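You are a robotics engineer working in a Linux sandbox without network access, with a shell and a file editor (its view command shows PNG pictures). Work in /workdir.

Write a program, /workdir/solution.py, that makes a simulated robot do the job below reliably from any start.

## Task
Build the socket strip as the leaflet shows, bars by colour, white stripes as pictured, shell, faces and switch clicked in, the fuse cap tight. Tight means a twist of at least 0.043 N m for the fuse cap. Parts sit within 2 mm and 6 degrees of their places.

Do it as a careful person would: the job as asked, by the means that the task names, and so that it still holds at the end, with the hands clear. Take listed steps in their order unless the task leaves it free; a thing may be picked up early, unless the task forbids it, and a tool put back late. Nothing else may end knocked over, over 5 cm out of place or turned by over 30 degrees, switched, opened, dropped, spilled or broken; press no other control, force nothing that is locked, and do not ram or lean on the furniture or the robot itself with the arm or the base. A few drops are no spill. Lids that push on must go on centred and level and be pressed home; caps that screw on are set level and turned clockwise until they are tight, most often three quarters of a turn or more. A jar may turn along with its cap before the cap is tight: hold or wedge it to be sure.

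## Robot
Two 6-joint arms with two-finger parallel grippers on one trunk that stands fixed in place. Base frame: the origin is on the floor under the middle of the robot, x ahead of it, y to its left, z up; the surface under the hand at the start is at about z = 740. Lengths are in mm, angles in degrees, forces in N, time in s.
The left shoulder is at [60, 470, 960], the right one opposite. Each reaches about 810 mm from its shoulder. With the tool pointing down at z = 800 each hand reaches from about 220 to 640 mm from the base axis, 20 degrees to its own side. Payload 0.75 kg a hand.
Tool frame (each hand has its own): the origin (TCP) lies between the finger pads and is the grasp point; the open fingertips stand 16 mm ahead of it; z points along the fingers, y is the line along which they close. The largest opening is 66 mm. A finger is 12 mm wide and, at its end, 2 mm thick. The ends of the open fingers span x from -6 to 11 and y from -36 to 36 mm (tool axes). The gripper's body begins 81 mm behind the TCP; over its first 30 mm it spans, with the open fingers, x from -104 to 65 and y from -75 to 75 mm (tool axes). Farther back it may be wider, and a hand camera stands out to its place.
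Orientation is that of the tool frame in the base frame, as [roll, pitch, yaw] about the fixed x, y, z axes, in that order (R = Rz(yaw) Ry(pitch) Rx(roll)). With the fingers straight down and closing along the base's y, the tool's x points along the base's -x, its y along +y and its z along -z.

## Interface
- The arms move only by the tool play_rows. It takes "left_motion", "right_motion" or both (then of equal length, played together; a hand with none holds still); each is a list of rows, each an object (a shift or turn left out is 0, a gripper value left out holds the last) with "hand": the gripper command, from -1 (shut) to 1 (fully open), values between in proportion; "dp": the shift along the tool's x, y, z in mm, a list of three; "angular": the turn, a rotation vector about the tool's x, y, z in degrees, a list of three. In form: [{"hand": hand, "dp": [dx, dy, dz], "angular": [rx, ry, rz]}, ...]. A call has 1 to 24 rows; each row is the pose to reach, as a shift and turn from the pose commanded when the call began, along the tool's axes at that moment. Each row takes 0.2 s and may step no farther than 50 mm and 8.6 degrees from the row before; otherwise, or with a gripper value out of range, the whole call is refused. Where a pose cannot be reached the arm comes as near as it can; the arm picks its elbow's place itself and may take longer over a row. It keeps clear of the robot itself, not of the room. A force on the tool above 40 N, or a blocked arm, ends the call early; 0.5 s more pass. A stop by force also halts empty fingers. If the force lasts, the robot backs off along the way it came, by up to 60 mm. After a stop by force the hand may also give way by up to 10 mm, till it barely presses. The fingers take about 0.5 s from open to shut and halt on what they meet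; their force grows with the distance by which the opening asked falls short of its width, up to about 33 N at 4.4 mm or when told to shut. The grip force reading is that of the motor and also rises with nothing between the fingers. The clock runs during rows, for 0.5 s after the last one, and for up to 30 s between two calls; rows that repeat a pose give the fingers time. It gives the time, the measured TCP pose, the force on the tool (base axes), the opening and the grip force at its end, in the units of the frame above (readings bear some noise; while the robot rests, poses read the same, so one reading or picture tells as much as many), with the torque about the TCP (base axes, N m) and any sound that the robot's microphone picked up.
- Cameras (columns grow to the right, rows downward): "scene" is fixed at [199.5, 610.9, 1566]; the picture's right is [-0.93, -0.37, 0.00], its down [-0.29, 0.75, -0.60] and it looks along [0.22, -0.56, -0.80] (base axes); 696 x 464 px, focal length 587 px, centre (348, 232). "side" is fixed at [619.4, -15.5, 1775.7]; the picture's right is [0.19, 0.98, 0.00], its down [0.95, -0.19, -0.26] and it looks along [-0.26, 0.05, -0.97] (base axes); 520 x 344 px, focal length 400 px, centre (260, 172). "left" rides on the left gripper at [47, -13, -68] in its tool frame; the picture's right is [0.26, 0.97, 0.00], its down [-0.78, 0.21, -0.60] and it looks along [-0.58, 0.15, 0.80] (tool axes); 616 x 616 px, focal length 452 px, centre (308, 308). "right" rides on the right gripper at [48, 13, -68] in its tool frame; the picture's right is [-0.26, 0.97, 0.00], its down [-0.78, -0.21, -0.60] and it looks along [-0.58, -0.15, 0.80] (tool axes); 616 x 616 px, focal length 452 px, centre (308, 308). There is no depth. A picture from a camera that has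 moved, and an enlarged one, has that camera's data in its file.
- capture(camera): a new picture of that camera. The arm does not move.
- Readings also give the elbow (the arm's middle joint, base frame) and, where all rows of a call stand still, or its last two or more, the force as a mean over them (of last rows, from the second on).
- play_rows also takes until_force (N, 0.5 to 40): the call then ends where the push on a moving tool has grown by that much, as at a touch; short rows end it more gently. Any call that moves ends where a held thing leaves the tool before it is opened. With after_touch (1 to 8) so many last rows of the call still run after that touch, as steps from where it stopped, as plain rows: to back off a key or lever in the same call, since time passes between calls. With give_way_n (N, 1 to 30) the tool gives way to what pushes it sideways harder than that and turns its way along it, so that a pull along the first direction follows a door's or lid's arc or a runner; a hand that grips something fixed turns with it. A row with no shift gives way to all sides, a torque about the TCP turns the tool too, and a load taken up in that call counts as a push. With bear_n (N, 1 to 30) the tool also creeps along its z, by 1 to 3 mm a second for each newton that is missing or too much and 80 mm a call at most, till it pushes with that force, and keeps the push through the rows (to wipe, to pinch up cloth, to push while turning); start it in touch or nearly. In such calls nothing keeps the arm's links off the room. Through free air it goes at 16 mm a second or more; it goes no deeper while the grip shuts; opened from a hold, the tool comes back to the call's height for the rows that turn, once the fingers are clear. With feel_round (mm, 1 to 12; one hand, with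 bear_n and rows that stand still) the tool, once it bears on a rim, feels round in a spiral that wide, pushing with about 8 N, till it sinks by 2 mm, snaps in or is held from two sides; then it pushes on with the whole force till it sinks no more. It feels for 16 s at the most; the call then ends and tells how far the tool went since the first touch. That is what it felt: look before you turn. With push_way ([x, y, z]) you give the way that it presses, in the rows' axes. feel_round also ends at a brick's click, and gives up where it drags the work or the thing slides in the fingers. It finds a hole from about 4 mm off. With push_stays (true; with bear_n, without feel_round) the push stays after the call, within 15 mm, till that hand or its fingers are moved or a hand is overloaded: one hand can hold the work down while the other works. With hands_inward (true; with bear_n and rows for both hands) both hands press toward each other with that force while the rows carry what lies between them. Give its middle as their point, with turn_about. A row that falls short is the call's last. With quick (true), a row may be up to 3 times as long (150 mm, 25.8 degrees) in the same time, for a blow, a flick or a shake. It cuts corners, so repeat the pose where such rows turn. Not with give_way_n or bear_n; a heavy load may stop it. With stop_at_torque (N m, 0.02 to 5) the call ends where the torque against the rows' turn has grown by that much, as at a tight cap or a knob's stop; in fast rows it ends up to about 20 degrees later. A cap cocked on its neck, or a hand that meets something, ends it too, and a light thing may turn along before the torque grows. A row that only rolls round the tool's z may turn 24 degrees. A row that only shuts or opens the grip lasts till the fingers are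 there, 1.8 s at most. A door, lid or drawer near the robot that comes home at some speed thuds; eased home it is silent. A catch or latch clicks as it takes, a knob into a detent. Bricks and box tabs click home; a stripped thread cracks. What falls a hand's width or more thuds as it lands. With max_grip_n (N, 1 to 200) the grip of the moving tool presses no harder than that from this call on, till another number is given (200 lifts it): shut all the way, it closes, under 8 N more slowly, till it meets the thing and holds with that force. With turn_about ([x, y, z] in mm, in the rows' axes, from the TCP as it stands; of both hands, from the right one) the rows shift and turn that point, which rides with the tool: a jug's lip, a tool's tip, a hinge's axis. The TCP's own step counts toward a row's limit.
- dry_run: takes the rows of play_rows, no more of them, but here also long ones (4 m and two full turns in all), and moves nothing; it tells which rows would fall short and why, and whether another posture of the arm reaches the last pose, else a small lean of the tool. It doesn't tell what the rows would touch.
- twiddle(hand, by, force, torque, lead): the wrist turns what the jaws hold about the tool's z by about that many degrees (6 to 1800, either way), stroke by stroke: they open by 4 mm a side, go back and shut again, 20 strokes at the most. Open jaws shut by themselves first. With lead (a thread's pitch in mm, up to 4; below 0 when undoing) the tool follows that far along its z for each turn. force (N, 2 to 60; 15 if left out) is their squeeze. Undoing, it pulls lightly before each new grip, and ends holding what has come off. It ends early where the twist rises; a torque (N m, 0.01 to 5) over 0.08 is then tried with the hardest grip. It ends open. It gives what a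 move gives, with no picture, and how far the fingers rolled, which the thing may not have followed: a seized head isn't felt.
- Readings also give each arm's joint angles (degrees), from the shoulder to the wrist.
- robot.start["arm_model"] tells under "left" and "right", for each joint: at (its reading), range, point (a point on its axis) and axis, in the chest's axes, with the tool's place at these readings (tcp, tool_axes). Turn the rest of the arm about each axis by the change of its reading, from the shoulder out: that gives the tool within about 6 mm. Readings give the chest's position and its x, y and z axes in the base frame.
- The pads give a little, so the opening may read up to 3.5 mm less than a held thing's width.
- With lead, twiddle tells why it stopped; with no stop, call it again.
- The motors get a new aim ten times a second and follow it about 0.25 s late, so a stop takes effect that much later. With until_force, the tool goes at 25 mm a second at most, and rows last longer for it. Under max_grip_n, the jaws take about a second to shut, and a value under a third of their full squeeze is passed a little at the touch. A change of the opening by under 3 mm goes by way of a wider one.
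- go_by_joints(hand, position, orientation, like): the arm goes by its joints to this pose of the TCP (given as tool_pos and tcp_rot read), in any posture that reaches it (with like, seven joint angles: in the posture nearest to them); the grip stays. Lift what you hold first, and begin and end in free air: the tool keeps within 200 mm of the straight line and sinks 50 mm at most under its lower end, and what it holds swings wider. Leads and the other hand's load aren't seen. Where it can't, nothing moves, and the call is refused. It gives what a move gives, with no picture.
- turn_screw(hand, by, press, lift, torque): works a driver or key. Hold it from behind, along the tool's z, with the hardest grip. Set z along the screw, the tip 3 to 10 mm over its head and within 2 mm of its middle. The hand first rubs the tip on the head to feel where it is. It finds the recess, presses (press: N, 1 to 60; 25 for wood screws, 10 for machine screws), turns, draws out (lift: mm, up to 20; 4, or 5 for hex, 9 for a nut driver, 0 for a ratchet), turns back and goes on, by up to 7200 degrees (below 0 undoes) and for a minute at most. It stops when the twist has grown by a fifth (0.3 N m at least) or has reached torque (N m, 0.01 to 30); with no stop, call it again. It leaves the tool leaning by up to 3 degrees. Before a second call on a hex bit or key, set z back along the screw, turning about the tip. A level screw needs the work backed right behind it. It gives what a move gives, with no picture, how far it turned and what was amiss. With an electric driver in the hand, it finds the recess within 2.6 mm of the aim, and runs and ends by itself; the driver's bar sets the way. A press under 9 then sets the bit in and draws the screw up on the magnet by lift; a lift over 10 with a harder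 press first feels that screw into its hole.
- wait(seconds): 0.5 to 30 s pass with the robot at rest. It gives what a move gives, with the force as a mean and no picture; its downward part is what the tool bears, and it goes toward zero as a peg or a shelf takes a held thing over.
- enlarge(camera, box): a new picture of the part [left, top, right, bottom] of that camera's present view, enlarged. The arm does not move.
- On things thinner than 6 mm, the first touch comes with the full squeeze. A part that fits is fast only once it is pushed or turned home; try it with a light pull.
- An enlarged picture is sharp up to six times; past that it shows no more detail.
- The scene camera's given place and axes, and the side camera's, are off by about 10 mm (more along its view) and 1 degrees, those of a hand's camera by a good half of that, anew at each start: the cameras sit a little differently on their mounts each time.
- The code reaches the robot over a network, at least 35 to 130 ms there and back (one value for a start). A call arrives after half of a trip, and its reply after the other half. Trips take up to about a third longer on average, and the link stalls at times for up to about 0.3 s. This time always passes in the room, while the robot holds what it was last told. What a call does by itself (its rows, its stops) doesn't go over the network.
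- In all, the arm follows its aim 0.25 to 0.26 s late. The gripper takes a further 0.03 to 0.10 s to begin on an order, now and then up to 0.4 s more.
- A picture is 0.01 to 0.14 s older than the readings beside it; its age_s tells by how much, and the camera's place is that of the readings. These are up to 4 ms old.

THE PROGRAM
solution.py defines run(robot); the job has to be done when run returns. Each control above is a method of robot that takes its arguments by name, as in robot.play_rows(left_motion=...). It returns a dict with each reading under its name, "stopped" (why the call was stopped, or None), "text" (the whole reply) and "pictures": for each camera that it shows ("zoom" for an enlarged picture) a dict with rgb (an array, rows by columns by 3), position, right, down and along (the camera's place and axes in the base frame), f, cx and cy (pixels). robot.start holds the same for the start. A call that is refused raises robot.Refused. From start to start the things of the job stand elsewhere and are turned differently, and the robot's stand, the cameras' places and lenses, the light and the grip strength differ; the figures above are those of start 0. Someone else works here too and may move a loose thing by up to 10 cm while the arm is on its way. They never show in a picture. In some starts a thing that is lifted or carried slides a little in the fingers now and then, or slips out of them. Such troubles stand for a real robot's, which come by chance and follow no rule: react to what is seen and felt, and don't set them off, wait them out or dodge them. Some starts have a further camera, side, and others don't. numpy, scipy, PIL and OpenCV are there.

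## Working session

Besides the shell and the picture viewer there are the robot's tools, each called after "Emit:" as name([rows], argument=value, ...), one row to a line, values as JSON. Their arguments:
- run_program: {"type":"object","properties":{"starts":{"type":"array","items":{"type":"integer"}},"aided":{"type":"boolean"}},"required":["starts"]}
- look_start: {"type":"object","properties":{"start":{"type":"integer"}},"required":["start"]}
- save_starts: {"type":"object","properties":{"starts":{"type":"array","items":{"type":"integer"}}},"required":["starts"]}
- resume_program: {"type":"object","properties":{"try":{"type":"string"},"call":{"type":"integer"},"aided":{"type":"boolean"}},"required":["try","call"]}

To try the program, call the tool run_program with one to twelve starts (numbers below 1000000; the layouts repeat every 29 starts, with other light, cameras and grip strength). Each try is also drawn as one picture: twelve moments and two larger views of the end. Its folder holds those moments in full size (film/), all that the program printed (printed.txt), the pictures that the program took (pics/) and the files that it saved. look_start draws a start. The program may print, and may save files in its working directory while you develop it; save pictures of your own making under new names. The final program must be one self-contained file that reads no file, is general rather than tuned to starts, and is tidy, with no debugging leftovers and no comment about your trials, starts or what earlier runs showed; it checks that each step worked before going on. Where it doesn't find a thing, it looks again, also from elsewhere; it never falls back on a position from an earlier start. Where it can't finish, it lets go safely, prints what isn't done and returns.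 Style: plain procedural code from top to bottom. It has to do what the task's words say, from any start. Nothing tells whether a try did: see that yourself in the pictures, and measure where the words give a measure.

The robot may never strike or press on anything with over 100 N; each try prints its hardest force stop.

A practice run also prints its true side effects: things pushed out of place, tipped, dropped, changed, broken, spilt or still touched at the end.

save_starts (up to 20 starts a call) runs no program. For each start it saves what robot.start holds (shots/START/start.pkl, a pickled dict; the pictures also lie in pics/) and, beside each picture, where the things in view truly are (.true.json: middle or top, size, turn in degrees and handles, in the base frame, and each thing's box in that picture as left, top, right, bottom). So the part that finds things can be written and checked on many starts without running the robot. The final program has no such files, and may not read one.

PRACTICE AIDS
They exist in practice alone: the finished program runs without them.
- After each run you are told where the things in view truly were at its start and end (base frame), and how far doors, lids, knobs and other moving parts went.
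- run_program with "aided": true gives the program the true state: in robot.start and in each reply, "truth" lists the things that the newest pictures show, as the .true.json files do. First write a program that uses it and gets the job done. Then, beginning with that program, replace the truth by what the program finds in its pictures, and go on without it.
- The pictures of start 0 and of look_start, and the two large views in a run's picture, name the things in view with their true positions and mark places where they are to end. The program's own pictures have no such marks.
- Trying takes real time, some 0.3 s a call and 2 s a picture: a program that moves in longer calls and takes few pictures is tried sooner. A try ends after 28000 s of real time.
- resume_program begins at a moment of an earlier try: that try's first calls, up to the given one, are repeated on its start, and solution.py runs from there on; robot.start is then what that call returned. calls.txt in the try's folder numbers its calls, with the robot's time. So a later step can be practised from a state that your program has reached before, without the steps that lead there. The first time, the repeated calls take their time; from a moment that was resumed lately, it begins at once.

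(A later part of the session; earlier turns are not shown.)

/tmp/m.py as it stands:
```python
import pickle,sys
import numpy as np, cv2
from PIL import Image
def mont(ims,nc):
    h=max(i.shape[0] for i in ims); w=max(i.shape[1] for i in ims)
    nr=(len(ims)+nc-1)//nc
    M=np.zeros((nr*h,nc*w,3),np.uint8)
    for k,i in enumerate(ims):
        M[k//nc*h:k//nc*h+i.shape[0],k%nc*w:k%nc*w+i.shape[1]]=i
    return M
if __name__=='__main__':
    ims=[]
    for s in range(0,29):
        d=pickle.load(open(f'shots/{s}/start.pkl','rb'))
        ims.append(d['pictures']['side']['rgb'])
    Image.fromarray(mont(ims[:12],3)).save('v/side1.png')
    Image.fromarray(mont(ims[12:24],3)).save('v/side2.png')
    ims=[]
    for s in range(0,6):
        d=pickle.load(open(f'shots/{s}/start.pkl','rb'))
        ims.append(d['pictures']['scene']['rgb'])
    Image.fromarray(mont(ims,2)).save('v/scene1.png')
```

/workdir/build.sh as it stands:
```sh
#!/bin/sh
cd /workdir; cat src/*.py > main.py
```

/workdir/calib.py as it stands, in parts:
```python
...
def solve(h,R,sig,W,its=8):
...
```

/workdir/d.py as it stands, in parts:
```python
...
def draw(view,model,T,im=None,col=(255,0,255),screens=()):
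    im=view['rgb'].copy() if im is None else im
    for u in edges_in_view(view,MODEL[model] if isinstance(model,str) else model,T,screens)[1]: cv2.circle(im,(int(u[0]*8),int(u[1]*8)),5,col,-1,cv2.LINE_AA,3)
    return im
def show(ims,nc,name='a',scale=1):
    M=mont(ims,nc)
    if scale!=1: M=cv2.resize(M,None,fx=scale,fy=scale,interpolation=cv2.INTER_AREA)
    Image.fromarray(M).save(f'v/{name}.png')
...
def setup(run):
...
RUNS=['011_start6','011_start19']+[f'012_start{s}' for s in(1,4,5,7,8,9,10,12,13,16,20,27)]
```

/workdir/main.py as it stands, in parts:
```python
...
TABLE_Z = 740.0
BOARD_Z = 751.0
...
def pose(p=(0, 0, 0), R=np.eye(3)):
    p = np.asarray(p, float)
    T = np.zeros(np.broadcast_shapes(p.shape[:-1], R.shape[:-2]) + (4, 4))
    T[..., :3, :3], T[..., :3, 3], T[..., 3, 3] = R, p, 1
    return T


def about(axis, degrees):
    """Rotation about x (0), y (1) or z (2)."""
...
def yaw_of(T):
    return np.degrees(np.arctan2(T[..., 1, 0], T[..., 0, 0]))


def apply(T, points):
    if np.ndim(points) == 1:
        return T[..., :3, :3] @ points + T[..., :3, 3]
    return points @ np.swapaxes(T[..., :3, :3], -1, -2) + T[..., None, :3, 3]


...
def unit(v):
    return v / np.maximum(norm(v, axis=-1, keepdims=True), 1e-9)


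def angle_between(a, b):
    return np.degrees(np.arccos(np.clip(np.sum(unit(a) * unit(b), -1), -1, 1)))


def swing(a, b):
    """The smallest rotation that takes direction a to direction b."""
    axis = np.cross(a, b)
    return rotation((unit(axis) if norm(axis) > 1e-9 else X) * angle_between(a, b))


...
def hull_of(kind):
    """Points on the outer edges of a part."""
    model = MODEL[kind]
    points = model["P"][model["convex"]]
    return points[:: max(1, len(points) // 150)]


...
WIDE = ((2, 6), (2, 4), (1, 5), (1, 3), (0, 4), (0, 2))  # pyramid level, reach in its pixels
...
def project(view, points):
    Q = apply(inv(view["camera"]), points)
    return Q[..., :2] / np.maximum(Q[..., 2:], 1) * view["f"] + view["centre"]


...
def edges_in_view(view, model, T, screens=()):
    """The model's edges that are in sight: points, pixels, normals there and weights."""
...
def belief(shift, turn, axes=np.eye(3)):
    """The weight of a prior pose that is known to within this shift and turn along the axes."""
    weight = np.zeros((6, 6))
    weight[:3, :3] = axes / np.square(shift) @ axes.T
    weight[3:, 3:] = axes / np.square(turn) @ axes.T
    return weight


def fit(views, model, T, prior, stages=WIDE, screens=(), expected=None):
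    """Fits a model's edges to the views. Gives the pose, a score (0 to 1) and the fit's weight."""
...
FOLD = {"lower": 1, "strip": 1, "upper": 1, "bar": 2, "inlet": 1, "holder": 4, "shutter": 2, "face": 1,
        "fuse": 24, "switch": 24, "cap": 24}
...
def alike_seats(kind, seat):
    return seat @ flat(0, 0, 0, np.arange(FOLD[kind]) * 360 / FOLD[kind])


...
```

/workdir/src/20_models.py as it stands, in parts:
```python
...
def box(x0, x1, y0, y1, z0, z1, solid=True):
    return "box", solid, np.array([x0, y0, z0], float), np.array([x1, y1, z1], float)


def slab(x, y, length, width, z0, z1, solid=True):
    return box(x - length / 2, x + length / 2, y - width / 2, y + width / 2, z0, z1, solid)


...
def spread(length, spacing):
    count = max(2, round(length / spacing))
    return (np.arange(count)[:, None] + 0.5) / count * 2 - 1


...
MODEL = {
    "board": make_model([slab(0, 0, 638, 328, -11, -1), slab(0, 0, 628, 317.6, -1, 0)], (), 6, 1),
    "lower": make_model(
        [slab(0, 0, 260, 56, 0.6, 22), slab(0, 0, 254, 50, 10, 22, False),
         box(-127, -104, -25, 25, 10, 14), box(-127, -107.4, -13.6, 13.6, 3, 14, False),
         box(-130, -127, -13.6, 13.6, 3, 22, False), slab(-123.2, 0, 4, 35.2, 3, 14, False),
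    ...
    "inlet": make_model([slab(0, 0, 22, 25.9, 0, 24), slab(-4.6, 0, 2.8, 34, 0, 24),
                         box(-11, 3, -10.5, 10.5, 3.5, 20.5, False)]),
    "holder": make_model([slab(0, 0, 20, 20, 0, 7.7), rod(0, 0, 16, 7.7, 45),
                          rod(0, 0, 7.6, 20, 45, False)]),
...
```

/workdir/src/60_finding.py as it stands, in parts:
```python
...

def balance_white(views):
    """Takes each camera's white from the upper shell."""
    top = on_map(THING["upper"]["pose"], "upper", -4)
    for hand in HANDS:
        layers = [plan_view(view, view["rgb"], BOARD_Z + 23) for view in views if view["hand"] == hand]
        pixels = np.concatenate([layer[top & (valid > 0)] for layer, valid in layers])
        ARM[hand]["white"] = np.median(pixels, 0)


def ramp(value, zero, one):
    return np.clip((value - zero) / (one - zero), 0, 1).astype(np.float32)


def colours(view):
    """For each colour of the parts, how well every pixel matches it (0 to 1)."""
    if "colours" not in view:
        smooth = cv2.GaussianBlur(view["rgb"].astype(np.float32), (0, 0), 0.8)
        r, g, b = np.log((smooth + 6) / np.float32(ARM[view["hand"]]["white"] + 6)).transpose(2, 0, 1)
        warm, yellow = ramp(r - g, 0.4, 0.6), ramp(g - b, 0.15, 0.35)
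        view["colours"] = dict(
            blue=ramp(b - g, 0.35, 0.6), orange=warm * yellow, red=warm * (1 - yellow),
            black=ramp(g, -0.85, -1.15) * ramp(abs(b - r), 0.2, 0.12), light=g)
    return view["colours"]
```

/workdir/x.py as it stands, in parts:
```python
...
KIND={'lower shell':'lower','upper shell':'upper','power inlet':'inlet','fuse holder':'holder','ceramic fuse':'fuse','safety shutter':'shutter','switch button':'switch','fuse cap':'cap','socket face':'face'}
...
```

```bash
cd /workdir; python - <<'E'
p='src/20_models.py'; s=open(p).read()
s=s.replace('''                         box(-11, 3, -10.5, 10.5, 3.5, 20.5, False)]),''','''                         box(-11, 3, -10.5, 10.5, 3.5, 20.5, False)]
                        + [slab(-2.5, y, 11, 2, z - 2, z + 2) for y, z in ((-7, 10), (0, 14), (7, 10))]),''')
open(p,'w').write(s)
p='src/60_finding.py'; s=open(p).read()
s=s.replace('''black=ramp(g, -0.85, -1.15) * ramp(abs(b - r), 0.2, 0.12), light=g)''','''black=ramp(g, -0.45, -0.75) * ramp(abs(b - r - 0.02), 0.15, 0.09),
            wood=ramp(r - b, 0.2, 0.35) * (1 - warm))''')
s=s.replace('''

def balance_white''','''
PAINT = {"face": "blue", "shutter": "orange", "switch": "red", "inlet": "black", "holder": "black", "cap": "black"}


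def balance_white''',1)
s+='''def corners_of(shape):
    form, _, low, high = shape
    ring = about(2, np.arange(45, 405, 90 if form == "box" else 22.5))[:, :, 0] * (2**0.5 if form == "box" else 1)
    return (low + high) / 2 + np.r_[ring + Z, ring - Z] * (high - low) / 2


def painted(kind):
    """The corners of each of the blocks that bear the part's colour."""
    return [corners_of(shape) for shape in MODEL[kind]["shapes"][kind == "switch":] if shape[1]]


def patch_at(view, colour, point, radius):
    """The pixels of the patch of this colour that lies at the point."""
    scale = view["f"] / norm(point - view["camera"][:3, 3])
    rows, columns = np.indices(view["free"].shape)
    u, v = project(view, point)
    distance = np.hypot(columns - u, rows - v) / scale
    mask = np.uint8((colours(view)[colour] > 0.5) & (distance < radius)) * view["free"]
    brush = cv2.getStructuringElement(cv2.MORPH_ELLIPSE, (int(scale) * 2 + 1,) * 2)
    mask = cv2.morphologyEx(cv2.morphologyEx(mask, cv2.MORPH_CLOSE, brush), cv2.MORPH_OPEN, brush)
    labels = cv2.connectedComponents(mask)[1]
    votes = np.bincount(labels.ravel(), (mask * np.exp(-((distance / 12) ** 2))).ravel())
    return ndimage.binary_fill_holes((labels == votes.argmax()) & (mask > 0))


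@lru_cache(None)
def all_turns():
    k = np.arange(110)
    downs = about(2, 137.5 * k) @ about(1, np.degrees(np.arccos((k + 0.5) / 55 - 1))) @ Z
    tilts = np.array([swing(down, -Z) for down in np.r_[downs, np.eye(3), -np.eye(3)]])
    return (about(2, np.arange(0, 360, 12))[:, None] @ tilts).reshape(-1, 3, 3)


def outline_guesses(views, patches, kind):
    """Poses in which the part's outline fits the patches, with their misfits; the best come first."""
    normals, levels = [], []
    ways = about(2, np.arange(0, 360, 15))[:, :2, 0]
    for view, patch in zip(views, patches):
        pixels = cv2.convexHull(np.argwhere(patch)[:, ::-1].copy())[:, 0]
        reach = ((pixels - view["centre"]) @ ways.T).max(0) / view["f"]
        normals.append(unit(np.c_[ways, -reach]) @ view["camera"][:3, :3].T)
        levels.append(normals[-1] @ view["camera"][:3, 3])
    N, turns, points = np.concatenate(normals), all_turns(), np.concatenate(painted(kind))
    gap = np.concatenate(levels) - np.array([(N @ R @ points.T).max(1) for R in turns])
    weight = np.ones_like(gap)
    for _ in range(4):
        shift = np.linalg.solve((N.T * weight[:, None]) @ N + 1e-6 * np.eye(3), ((weight * gap) @ N)[..., None])[..., 0]
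        weight = 1 / (1 + ((gap - shift @ N.T) / 1.5) ** 2)
    misfit, guesses = 1 - weight.mean(1), []
    for _ in range(20):
        best = misfit.argmin()
        guesses.append((misfit[best], pose(shift[best], turns[best])))
        for alike in alike_seats(kind, pose(R=turns[best]))[:, :3, :3]:
            misfit[np.sum(turns * alike, (1, 2)) > 1 + 2 * np.cos(np.radians(25))] = 1
    return guesses


def overlap(view, patch, kind, T):
    """How well the part at this pose covers the patch (0 to 1)."""
    drawn = np.zeros(patch.shape, np.uint8)
    for corners in painted(kind):
        cv2.fillConvexPoly(drawn, cv2.convexHull(project(view, apply(T, corners)).clip(-999, 9999).astype(np.int32)), 1)
    drawn = drawn * view["free"] > 0
    return (drawn & patch).sum() / max((drawn | patch).sum(), 1)


def merit(views, patches, kind, T, score):
    """How well a fitted pose explains the views. Parts rest on something, mostly upright."""
    seen = np.mean([edges_in_view(view, MODEL[kind], T)[3].sum() for view in views]) * MODEL[kind]["spacing"]
    lowest = apply(T, hull_of(kind))[:, 2].min()
    value = np.mean([overlap(view, patch, kind, T) for view, patch in zip(views, patches)])
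    value += (score - 0.15) * seen / (6 * norm(MODEL[kind]["high"] - MODEL[kind]["low"]))
    value += 0.01 * T[2, 2] - 0.03 * abs(lowest - np.clip(lowest, TABLE_Z - 2, BOARD_Z + 2))
    if kind == "face":
        stripe = apply(T, spread(20, 2) * 10 * X + [0, 19, 15])
        for view in views:
            u, v = project(view, stripe).astype(int).clip(0, len(view["free"]) - 1).T
            value += 0.1 * (T[2, 2] > 0) * (1 - colours(view)["blue"][v, u].mean())
    return value


def recognise(views, point, kinds):
    """The merit and the pose of each of these kinds of part, taken for what lies at the point."""
    colour = PAINT[kinds[0]]
    patches = [patch_at(view, colour, point, 50 if colour == "blue" else 36) for view in views]
    views, patches = ([item for item, patch in zip(items, patches) if patch.sum() > 200] for items in (views, patches))
    if len(views) < 2:
        return {}
    guesses = {kind: outline_guesses(views, patches, kind) for kind in kinds}
    least = min(guesses[kind][0][0] for kind in kinds)
    found = {}
    for kind in kinds:
        poses = [T for misfit, T in guesses[kind] if misfit < least + 0.25]
        for stages, keep in ((WIDE[:4], 6), (WIDE[2:], 1)):
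            fits = [fit(views, MODEL[kind], T, belief(3, 10), stages)[:2] for T in poses]
            ranked = sorted(((merit(views, patches, kind, *pair), pair[0]) for pair in fits), key=lambda pair: -pair[0])
            poses = [T for _, T in ranked[:keep]]
        if poses:
            found[kind] = ranked[0]
            say("     ", kind, np.round([r[0] for r in ranked], 2))
    return found


'''
open(p,'w').write(s)
E
./build.sh; cat > b.py <<'E'
from d import *
import sys
from x import KIND
np.set_printoptions(precision=2,suppress=True,linewidth=170)
main.say=lambda *a: None
only=sys.argv[1].split(','); bad=[]; rng=np.random.default_rng(0); t0=time.time(); n=0
for run in RUNS[int(sys.argv[2])::int(sys.argv[3])]:
    d=setup(run); G={}
    for v in d['V']:
        if v['name']!='survey' and KIND.get(v['name']) in only: G.setdefault(tuple(v['truth']['centre']),[]).append(v)
    for c,vs in G.items():
        t=vs[0]['truth']; k=KIND[t['name']]; c=apply(d['W'],np.array(c)); kinds=[a for a in PAINT if PAINT[a]==PAINT[k]]
        f=recognise(vs,np.r_[c[:2]+rng.normal(0,2,2),755],kinds); n+=1
        if not f: print(run,k,'none'); continue
        kk=max(f,key=lambda a:f[a][0]); m,T=f[kk]; e=apply(T,MODEL[kk]['mid'])-c; tilt=angle_between(T[:3,2],Z); per=360/FOLD[k]
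        dy=(yaw_of(inv(d['W'])@T)-t['yaw']+per/2)%per-per/2 if FOLD[k]<24 and t['tilt']<60 else 0
        ok=kk==k and norm(e)<2.5 and abs(tilt-t['tilt'])<5 and abs(dy)<5
        if not ok or t['tilt']>60: print('ok ' if ok else 'BAD',run,k,kk,{a:round(b[0],2) for a,b in f.items()},e,'tilt',round(tilt),t['tilt'],'dyaw',round(dy))
        if not ok or (k=='inlet' and t['tilt']>60):
            for v in (vs+vs)[:3]:
                im=draw(v,kk,T,(255*(v['rgb']/255)**.7).astype(np.uint8)); P=patch_at(v,PAINT[k],np.r_[c[:2],755],50 if k=='face' else 36); cv2.drawContours(im,cv2.findContours(np.uint8(P),0,1)[0],-1,(0,255,0),1)
                im=cv2.resize(im[100:516,100:516],(265,265),interpolation=cv2.INTER_AREA); cv2.putText(im,run,(2,12),0,.45,(255,255,0),1); bad.append(im)
print(n,'parts',time.time()-t0)
if bad: show(bad[:24],6,sys.argv[4])
E
export OPENBLAS_NUM_THREADS=1; python b.py cap,inlet,holder 0 1 a > o1.txt 2>&1 & python b.py face,shutter,switch 0 1 b > o2.txt 2>&1; wait; cat o1.txt o2.txt
```

```text
BAD 011_start6 cap cap {'inlet': np.float64(0.02), 'holder': np.float64(0.19), 'cap': np.float64(0.89)} [ 0.94  0.   -1.27] tilt 9 0 dyaw 0
BAD 011_start6 inlet inlet {'inlet': np.float64(0.36), 'holder': np.float64(0.34), 'cap': np.float64(-0.54)} [-6.97  7.73 15.83] tilt 49 90 dyaw 0
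BAD 011_start6 holder holder {'inlet': np.float64(0.6), 'holder': np.float64(0.83), 'cap': np.float64(0.36)} [ 0.85 -0.2  -3.29] tilt 1 0 dyaw 3
BAD 011_start19 cap cap {'cap': np.float64(1.07)} [ 0.67  0.38 -0.33] tilt 8 0 dyaw 0
BAD 011_start19 holder holder {'inlet': np.float64(0.38), 'holder': np.float64(0.46), 'cap': np.float64(-0.48)} [-0.39  3.19  2.52] tilt 71 64 dyaw 0
ok  012_start1 cap cap {'inlet': np.float64(0.39), 'holder': np.float64(0.4), 'cap': np.float64(0.72)} [ 1.95  0.25 -0.46] tilt 93 90 dyaw 0
BAD 012_start4 cap cap {'inlet': np.float64(0.13), 'holder': np.float64(0.04), 'cap': np.float64(0.68)} [ 2.19  2.25 -1.02] tilt 24 90 dyaw 0
BAD 012_start4 holder holder {'inlet': np.float64(0.54), 'holder': np.float64(0.73), 'cap': np.float64(-0.16)} [ 3.71 -1.24 -1.44] tilt 1 0 dyaw 7
BAD 012_start5 cap cap {'inlet': np.float64(0.2), 'holder': np.float64(0.16), 'cap': np.float64(0.63)} [1.53 1.66 1.82] tilt 21 0 dyaw 0
BAD 012_start5 inlet inlet {'inlet': np.float64(0.41), 'holder': np.float64(0.34), 'cap': np.float64(-0.46)} [-2.66  7.35 13.48] tilt 58 0 dyaw -131
BAD 012_start7 cap cap {'cap': np.float64(0.91)} [ 0.22  0.42 -0.15] tilt 9 0 dyaw 0
BAD 012_start7 holder holder {'inlet': np.float64(0.36), 'holder': np.float64(0.38), 'cap': np.float64(-0.37)} [ 6.26  3.29 -7.64] tilt 153 0 dyaw 32
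BAD 012_start8 cap cap {'inlet': np.float64(0.2), 'holder': np.float64(0.28), 'cap': np.float64(0.62)} [0.28 2.69 5.99] tilt 30 0 dyaw 0
BAD 012_start8 inlet inlet {'inlet': np.float64(0.79), 'holder': np.float64(0.63)} [-0.05 -0.35 -0.3 ] tilt 7 0 dyaw 0
BAD 012_start12 holder holder {'inlet': np.float64(0.49), 'holder': np.float64(0.9), 'cap': np.float64(-0.03)} [ 0.62 -0.53  3.75] tilt 1 0 dyaw 1
BAD 012_start13 cap cap {'inlet': np.float64(0.32), 'holder': np.float64(0.46), 'cap': np.float64(0.74)} [1.65 0.34 2.94] tilt 83 0 dyaw 0
BAD 012_start16 cap cap {'inlet': np.float64(0.4), 'holder': np.float64(0.4), 'cap': np.float64(0.57)} [1.36 0.56 3.83] tilt 71 90 dyaw 0
BAD 012_start16 holder holder {'inlet': np.float64(0.31), 'holder': np.float64(0.85), 'cap': np.float64(-0.11)} [ 0.38 -0.24  3.86] tilt 1 0 dyaw 0
BAD 012_start16 inlet inlet {'inlet': np.float64(0.51), 'holder': np.float64(0.47), 'cap': np.float64(-0.19)} [-0.25 15.91 12.3 ] tilt 82 90 dyaw 0
BAD 012_start27 cap cap {'cap': np.float64(0.75)} [-0.53  1.48  0.83] tilt 1 180 dyaw 0
42 parts 90.12131929397583
BAD 011_start19 shutter shutter {'shutter': np.float64(0.78)} [ 3.93 -0.77 -4.93] tilt 90 0 dyaw 0
BAD 012_start1 shutter shutter {'shutter': np.float64(1.01)} [ 0.76 -0.65  0.6 ] tilt 8 0 dyaw 1
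BAD 012_start5 shutter shutter {'shutter': np.float64(1.06)} [ 0.7   0.16 -8.51] tilt 177 0 dyaw 0
ok  012_start7 shutter shutter {'shutter': np.float64(0.99)} [-0.02  0.16  0.31] tilt 119 119 dyaw 0
BAD 012_start8 shutter shutter {'shutter': np.float64(0.67)} [ 4.63 -0.88 -4.9 ] tilt 1 0 dyaw 0
ok  012_start9 switch switch {'switch': np.float64(0.56)} [-0.33 -0.43  0.3 ] tilt 179 180 dyaw 0
BAD 012_start9 shutter shutter {'shutter': np.float64(0.84)} [ 1.12 -0.74 -0.57] tilt 17 0 dyaw -1
BAD 012_start10 face face {'face': np.float64(1.33)} [-2.15  0.44 -1.57] tilt 13 14 dyaw 0
BAD 012_start10 shutter shutter {'shutter': np.float64(1.15)} [-2.47  1.09 -1.27] tilt 0 0 dyaw 0
BAD 012_start10 face face {'face': np.float64(1.41)} [-2.27 -0.7  -2.11] tilt 24 24 dyaw 0
ok  012_start12 shutter shutter {'shutter': np.float64(1.04)} [-0.53  0.26 -0.23] tilt 176 180 dyaw 0
BAD 012_start12 shutter shutter {'shutter': np.float64(0.73)} [ 4.03  0.31 -4.31] tilt 1 0 dyaw 0
BAD 012_start12 shutter shutter {'shutter': np.float64(0.61)} [ 7.52  0.5  -9.41] tilt 4 0 dyaw 2
BAD 012_start13 face face {'face': np.float64(1.11)} [0.28 0.19 0.59] tilt 0 0 dyaw 180
ok  012_start13 switch switch {'switch': np.float64(0.96)} [ 0.47  0.67 -0.45] tilt 83 78 dyaw 0
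BAD 012_start16 switch switch {'switch': np.float64(1.0)} [-0.71  0.63  0.19] tilt 11 0 dyaw 0
BAD 012_start16 shutter shutter {'shutter': np.float64(0.94)} [ 2.43 -2.3  -7.  ] tilt 148 0 dyaw 0
BAD 012_start27 shutter shutter {'shutter': np.float64(1.03)} [-1.21  0.13  2.3 ] tilt 5 0 dyaw 0
BAD 012_start27 shutter shutter {'shutter': np.float64(1.03)} [ 0.83 -0.02 -0.18] tilt 7 0 dyaw 1
98 parts 73.18361186981201
```

```bash
cd /workdir; ls; wc -l src/*.py *.py; cat build.sh
```

```text
__pycache__
a.py
b.py
build.sh
cal.pkl
calib.py
calx.pkl
cam.py
d.py
dev.py
kin.py
lowposes.pkl
m.py
main.py
models.py
o1.txt
o2.txt
ov.py
pfit.py
pics
runs
shots
solution.py
src
start0
v
vis.py
x.py
   106 src/10_geometry.py
   199 src/20_models.py
   271 src/30_arms.py
   195 src/40_vision.py
   225 src/50_survey.py
   134 src/60_finding.py
   234 src/70_planning.py
   210 src/80_handling.py
    46 src/90_job.py
    14 a.py
    24 b.py
    30 calib.py
     9 cam.py
    34 d.py
    37 dev.py
    33 kin.py
    22 m.py
  1620 main.py
     9 models.py
     8 ov.py
    29 pfit.py
    10 solution.py
   138 vis.py
    59 x.py
  3696 total
#!/bin/sh
cd /workdir; cat src/*.py > main.py
```

```bash
cd /workdir; cat src/10_geometry.py src/20_models.py
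```

```text
"""Builds the socket strip of the leaflet.

Lengths are in mm and angles in degrees. A pose is a 4 x 4 matrix. Every part has a solid
model, whose edges are fitted to the hand cameras' pictures; the same fits calibrate the arms.
"""
import os
from functools import lru_cache

os.environ.setdefault("OPENBLAS_NUM_THREADS", "1")

import cv2
import numpy as np
from numpy.linalg import inv, norm
from scipy import ndimage
from scipy.spatial.transform import Rotation

cv2.setNumThreads(1)

HANDS = ("left", "right")
SIDE = {"left": 1, "right": -1}
X, Y, Z = np.eye(3)
TABLE_Z = 740.0
BOARD_Z = 751.0

STATE = {}  # the robot and its last reply
ARM = {}  # by hand: aim, readings, calibration and what it holds
THING = {}  # by name: kind, pose and state of everything on the table


class Trouble(Exception):
    """A step did not work as it should."""


# ---------------------------------------------------------------------------- geometry


def pose(p=(0, 0, 0), R=np.eye(3)):
    p = np.asarray(p, float)
    T = np.zeros(np.broadcast_shapes(p.shape[:-1], R.shape[:-2]) + (4, 4))
    T[..., :3, :3], T[..., :3, 3], T[..., 3, 3] = R, p, 1
    return T


def about(axis, degrees):
    """Rotation about x (0), y (1) or z (2)."""
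    a = np.radians(degrees)
    R = np.zeros(np.shape(a) + (3, 3))
    i, j = (axis + 1) % 3, (axis + 2) % 3
    R[..., axis, axis] = 1
    R[..., i, i] = R[..., j, j] = np.cos(a)
    R[..., j, i], R[..., i, j] = np.sin(a), -np.sin(a)
    return R


def rotation(vector):
    v = np.asarray(vector, float)
    return Rotation.from_rotvec(v.reshape(-1, 3), degrees=True).as_matrix().reshape(v.shape + (3,))


def turn_of(T):
    R = T[..., :3, :3]
    return Rotation.from_matrix(R.reshape(-1, 3, 3)).as_rotvec(degrees=True).reshape(R.shape[:-1])


def flat(x, y, z, yaw=0.0):
    return pose(np.stack(np.broadcast_arrays(x, y, z), -1), about(2, yaw))


def yaw_of(T):
    return np.degrees(np.arctan2(T[..., 1, 0], T[..., 0, 0]))


def apply(T, points):
    if np.ndim(points) == 1:
        return T[..., :3, :3] @ points + T[..., :3, 3]
    return points @ np.swapaxes(T[..., :3, :3], -1, -2) + T[..., None, :3, 3]


def moved(T, shift):
    return pose(shift) @ T


def nudged(T, step, centre):
    """T shifted by step[:3] and turned by step[3:] about the centre."""
    return pose(centre + step[:3], rotation(step[3:])) @ moved(T, -centre)


def unit(v):
    return v / np.maximum(norm(v, axis=-1, keepdims=True), 1e-9)


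def angle_between(a, b):
    return np.degrees(np.arccos(np.clip(np.sum(unit(a) * unit(b), -1), -1, 1)))


def swing(a, b):
    """The smallest rotation that takes direction a to direction b."""
    axis = np.cross(a, b)
    return rotation((unit(axis) if norm(axis) > 1e-9 else X) * angle_between(a, b))


def downward(p, yaw=0.0, tilt=0.0):
    """A tool pose. At yaw 0 the camera is on the robot's side; tilt leans the hand that way."""
    return pose(p, about(2, yaw) @ about(1, -np.asarray(tilt, float)) @ np.diag([-1.0, 1, -1]))


# ---------------------------------------------------------------------------- solid models


def box(x0, x1, y0, y1, z0, z1, solid=True):
    return "box", solid, np.array([x0, y0, z0], float), np.array([x1, y1, z1], float)


def slab(x, y, length, width, z0, z1, solid=True):
    return box(x - length / 2, x + length / 2, y - width / 2, y + width / 2, z0, z1, solid)


def rod(x, y, diameter, z0, z1, solid=True):
    return ("rod",) + slab(x, y, diameter, diameter, z0, z1, solid)[1:]


def inside(shapes, points):
    """Which points lie in the solid. Later shapes add to earlier ones or cut into them."""
    result = np.zeros(points.shape[:-1], bool)
    for form, solid, low, high in shapes:
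        hit = ((points >= low) & (points <= high)).all(-1)
        if form == "rod":
            hit &= norm(points[..., :2] - (low + high)[:2] / 2, axis=-1) <= (high - low)[0] / 2
        result[hit] = solid
    return result


def spread(length, spacing):
    count = max(2, round(length / spacing))
    return (np.arange(count)[:, None] + 0.5) / count * 2 - 1


def creases(shapes, spacing):
    """Points on the solid's edges, the normals of the two faces there, and which are convex."""
    rows = []
    for form, _, low, high in shapes:
        mid, half = (low + high) / 2, (high - low) / 2
        if form == "box":
            for along, a, b in ((X, Y, Z), (Y, Z, X), (Z, X, Y)):
                line = spread(2 * half @ along, spacing) * along
                rows += [(mid + (line + i * a + j * b) * half, a, b)
                         for i in (-1, 1) for j in (-1, 1)]
        else:
            ring = about(2, 180 * spread(2 * np.pi * half[0], spacing)[:, 0])[..., 0]
            rows += [(mid + (ring + end * Z) * half, ring, Z) for end in (-1, 1)]
    P, A, B = np.concatenate([np.broadcast_arrays(*row) for row in rows], axis=1)
    signs = np.array([(1, 1), (1, -1), (-1, 1), (-1, -1)])
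    filled = np.stack([inside(shapes, P + 0.12 * (i * A + j * B)) for i, j in signs], 1)
    convex, concave = filled.sum(1) == 1, filled.sum(1) == 3
    outward = signs[(filled == convex[:, None]).argmax(1)] * np.where(convex, -1, 1)[:, None]
    keep = np.flatnonzero(convex | concave)
    keep = keep[np.unique(np.round(P[keep] / 0.5), axis=0, return_index=True)[1]]
    return P[keep], (A * outward[:, :1])[keep], (B * outward[:, 1:])[keep], convex[keep]


def voxels(shapes, low, high, cell):
    axes = [np.arange(low[i] + cell / 2, high[i], cell) for i in range(3)]
    grid = np.zeros([len(a) for a in axes], bool)
    for form, solid, a, b in shapes:
        part = tuple(slice(*np.searchsorted(axes[i], [a[i], b[i]])) for i in range(3))
        mid = (a + b) / 2
        radius = np.hypot(axes[0][part[0], None] - mid[0], axes[1][None, part[1]] - mid[1])
        grid[part][(radius <= b[0] - mid[0]) | (form == "box")] = solid
    return np.pad(grid, 1)


def make_model(shapes, marks=(), spacing=1.0, cell=0.25):
    """Marks are flat rectangles on upper faces: x, y, length, width, z, turn."""
    P, A, B, convex = creases(shapes, spacing)
    D = np.cross(A, B)
    for x, y, length, width, z, turn in marks:
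        u, v = about(2, turn).T[:2]
        for along, across in ((u * length, v * width), (v * width, u * length)):
            line = spread(norm(along), spacing) * along / 2 + [x, y, z]
            line = np.r_[line + across / 2, line - across / 2]
            up = np.tile(Z, (len(line), 1))
            P, A, B, D = np.r_[P, line], np.r_[A, up], np.r_[B, up], np.r_[D, 0 * up + unit(along)]
            convex = np.r_[convex, np.ones(len(line), bool)]
    low = np.min([s[2] for s in shapes if s[1]], 0)
    high = np.max([s[3] for s in shapes if s[1]], 0)
    return dict(shapes=shapes, P=P, A=A, B=B, D=D, convex=convex, low=low, high=high,
                mid=(low + high) / 2, spacing=spacing, cell=cell,
                grid=voxels(shapes, low, high, cell))


@lru_cache(None)
def skin_of(kind):
    """Points all over a model's surface."""
    model = MODEL[kind]
    cells = np.argwhere(model["grid"] & ~ndimage.binary_erosion(model["grid"]))
    points = model["low"] + (cells - 0.5) * model["cell"]
    return points[np.unique(np.round(points / 0.7) @ [1e6, 1e3, 1], return_index=True)[1]]


SOCKETS_X = (-5, 45, 95)
GROOVES_Y = {"brown": -14, "green": 0, "blue": 14}
FUSE_X, SWITCH_X = -82, -52


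def lidded(bottom, top):
    """The upper shell, alone or on the lower one."""
    return make_model(
        [slab(0, 0, 260, 56, bottom, top), rod(FUSE_X, 0, 17.4, top - 13, top, False),
         rod(SWITCH_X, 0, 16.1, top - 13, top, False)]
        + [slab(x, 0, 41.2, 41.2, top - 7, top, False) for x in SOCKETS_X]
        + [slab(x, 0, 23.3, 17.4, top - 9.7, top - 7, False) for x in SOCKETS_X], (), 2, 0.5)


MODEL = {
    "board": make_model([slab(0, 0, 638, 328, -11, -1), slab(0, 0, 628, 317.6, -1, 0)], (), 6, 1),
    "lower": make_model(
        [slab(0, 0, 260, 56, 0.6, 22), slab(0, 0, 254, 50, 10, 22, False),
         box(-127, -104, -25, 25, 10, 14), box(-127, -107.4, -13.6, 13.6, 3, 14, False),
         box(-130, -127, -13.6, 13.6, 3, 22, False), slab(-123.2, 0, 4, 35.2, 3, 14, False),
         slab(FUSE_X, 0, 21.2, 21.2, 3, 10, False), slab(SWITCH_X, 0, 24, 40, 3, 10, False)]
        + [slab(45, y, 151.2, 3.6, 3, 10, False) for y in GROOVES_Y.values()],
        [(x, y, 4.3, 9, 10, 0) for x in (-35, 123.7) for y in GROOVES_Y.values()], 2, 0.5),
    "upper": lidded(6, 23),
    "strip": lidded(0.6, 39),
    "rack": make_model([slab(0, 0, 165.2, 100, 0.4, 8.7)], spacing=3, cell=1),
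    "block": make_model([box(-20.3, 74.5, -17.9, 17.9, 0.4, 13), rod(0, 0, 7.8, 2, 13, False),
                         rod(55.5, 0, 16.3, 2, 13, False)], spacing=2, cell=0.5),
    "bar": make_model([slab(0, 0, 150, 2.3, 0, 10)]
                      + [slab(x, 0, 9.8, 4.8, 7.3, 22) for x in (-50, 0, 50)]
                      + [slab(x, 0, 33.8, 4.8, 7.3, 13.5) for x in (-25, 25)]),
    "inlet": make_model([slab(0, 0, 22, 25.9, 0, 24), slab(-4.6, 0, 2.8, 34, 0, 24),
                         box(-11, 3, -10.5, 10.5, 3.5, 20.5, False)]
                        + [slab(-2.5, y, 11, 2, z - 2, z + 2) for y, z in ((-7, 10), (0, 14), (7, 10))]),
    "holder": make_model([slab(0, 0, 20, 20, 0, 7.7), rod(0, 0, 16, 7.7, 45),
                          rod(0, 0, 7.6, 20, 45, False)]),
    "shutter": make_model([slab(0, 0, 22, 16, 0, 3), slab(0, 0, 15, 5, 3, 13)], spacing=0.8),
    "face": make_model([slab(0, 0, 40, 40, 0, 6.7), slab(0, 0, 46, 46, 6.7, 15)],
                       [(0, 19, 24, 3.1, 15, 0), (7.5, 9, 4, 8, 15, 0), (-7.5, 9, 4, 8, 15, 0),
                        (0, 0, 2, 8, 15, 0), (7.5, -10, 2, 8, 15, -30), (-7.5, -10, 2, 8, 15, 30)],
                       1.3, 0.5),
    "fuse": make_model([rod(0, 0, 6, 0, 32)], spacing=0.7),
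    "switch": make_model([rod(0, 0, 15.1, 0, 12), rod(0, 0, 22, 12, 21), rod(0, 0, 15, 21, 25)]),
    "cap": make_model([rod(0, 0, 17.9, 0, 15), rod(0, 0, 7.6, 0, 9, False)], spacing=0.7),
}


def finger_section(width, back):
    """A finger's x range and its inner and outer y at this distance behind its tip."""
    inner = width / 2 + 0.096 * back
    return -1.8 - 0.353 * back, 8.2 + 0.194 * back, inner, inner + 1.66 + 0.356 * min(back, 50)


def finger_model(width):
    """The fingers' edges that their own camera sees."""
    lines = []
    for side in (-1, 1):
        corners = []
        for back in (0, 30):
            rear, front, inner, outer = finger_section(width, back)
            corners += [np.array([x, side * y, 16 - back])
                        for x, y in ((rear, inner), (front, inner), (front, outer))]
        lines += [(corners[i], corners[j]) for i, j in ((0, 1), (1, 2), (0, 3), (2, 5))]
    P = [(a + b) / 2 + spread(norm(b - a), 0.7) * (b - a) / 2 for a, b in lines]
    D = [0 * p + unit(b - a) for p, (a, b) in zip(P, lines)]
    return dict(P=np.concatenate(P), D=np.concatenate(D), mid=np.zeros(3), grid=None)


def screened(model, points, eye, samples=40):
    """Which points the model hides from the eye (all in the model's frame)."""
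    ray = unit(eye - points)
    ray[np.abs(ray) < 1e-6] = 1e-6
    a, b = (model["low"] - points) / ray, (model["high"] - points) / ray
    enter = np.maximum(np.minimum(a, b).max(1), 0)
    leave = np.maximum(a, b).min(1)
    hit = leave > enter
    t = enter[hit, None] + (leave - enter)[hit, None] * ((np.arange(samples) + 0.5) / samples) ** 1.3
    cells = (points[hit, None] + t[..., None] * ray[hit, None] - model["low"]) / model["cell"] + 1
    cells = np.minimum(cells.astype(int), np.array(model["grid"].shape) - 1)
    hit[hit] = model["grid"][cells[..., 0], cells[..., 1], cells[..., 2]].any(1)
    return hit


def visible_edges(model, eye):
    """Points, directions and weights of the edges seen from the eye. Outlines count most."""
    if model["grid"] is None:
        return model["P"], model["D"], np.ones(len(model["P"]))
    ray = unit(eye - model["P"])
    a, b = np.sum(ray * model["A"], 1), np.sum(ray * model["B"], 1)
    keep = np.where(model["convex"], np.maximum(a, b), np.minimum(a, b)) > 0.05
    P, D = model["P"][keep], model["D"][keep]
    N = (model["A"] * (a > 0)[:, None] + model["B"] * (b > 0)[:, None])[keep]
    W = np.where(model["convex"], np.where(a * b < 0, 1, 0.6), 0.2)[keep]
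    for form, solid, low, high in model["shapes"]:
        mid, half = (low + high) / 2, (high - low) / 2
        toward = (eye - mid) * [1, 1, 0]
        if form == "rod" and solid and norm(toward) > 1.5 * half[0]:
            for side in (-1, 1):
                out = about(2, side * np.degrees(np.arccos(half[0] / norm(toward)))) @ unit(toward)
                line = mid + (out + spread(2 * half[2], model["spacing"]) * Z) * half
                P, D, N = np.r_[P, line], np.r_[D, 0 * line + Z], np.r_[N, 0 * line + out]
                W = np.r_[W, np.ones(len(line))]
    keep = ~screened(model, P + N * model["cell"] * 0.9, eye)
    return P[keep], D[keep], W[keep]
```

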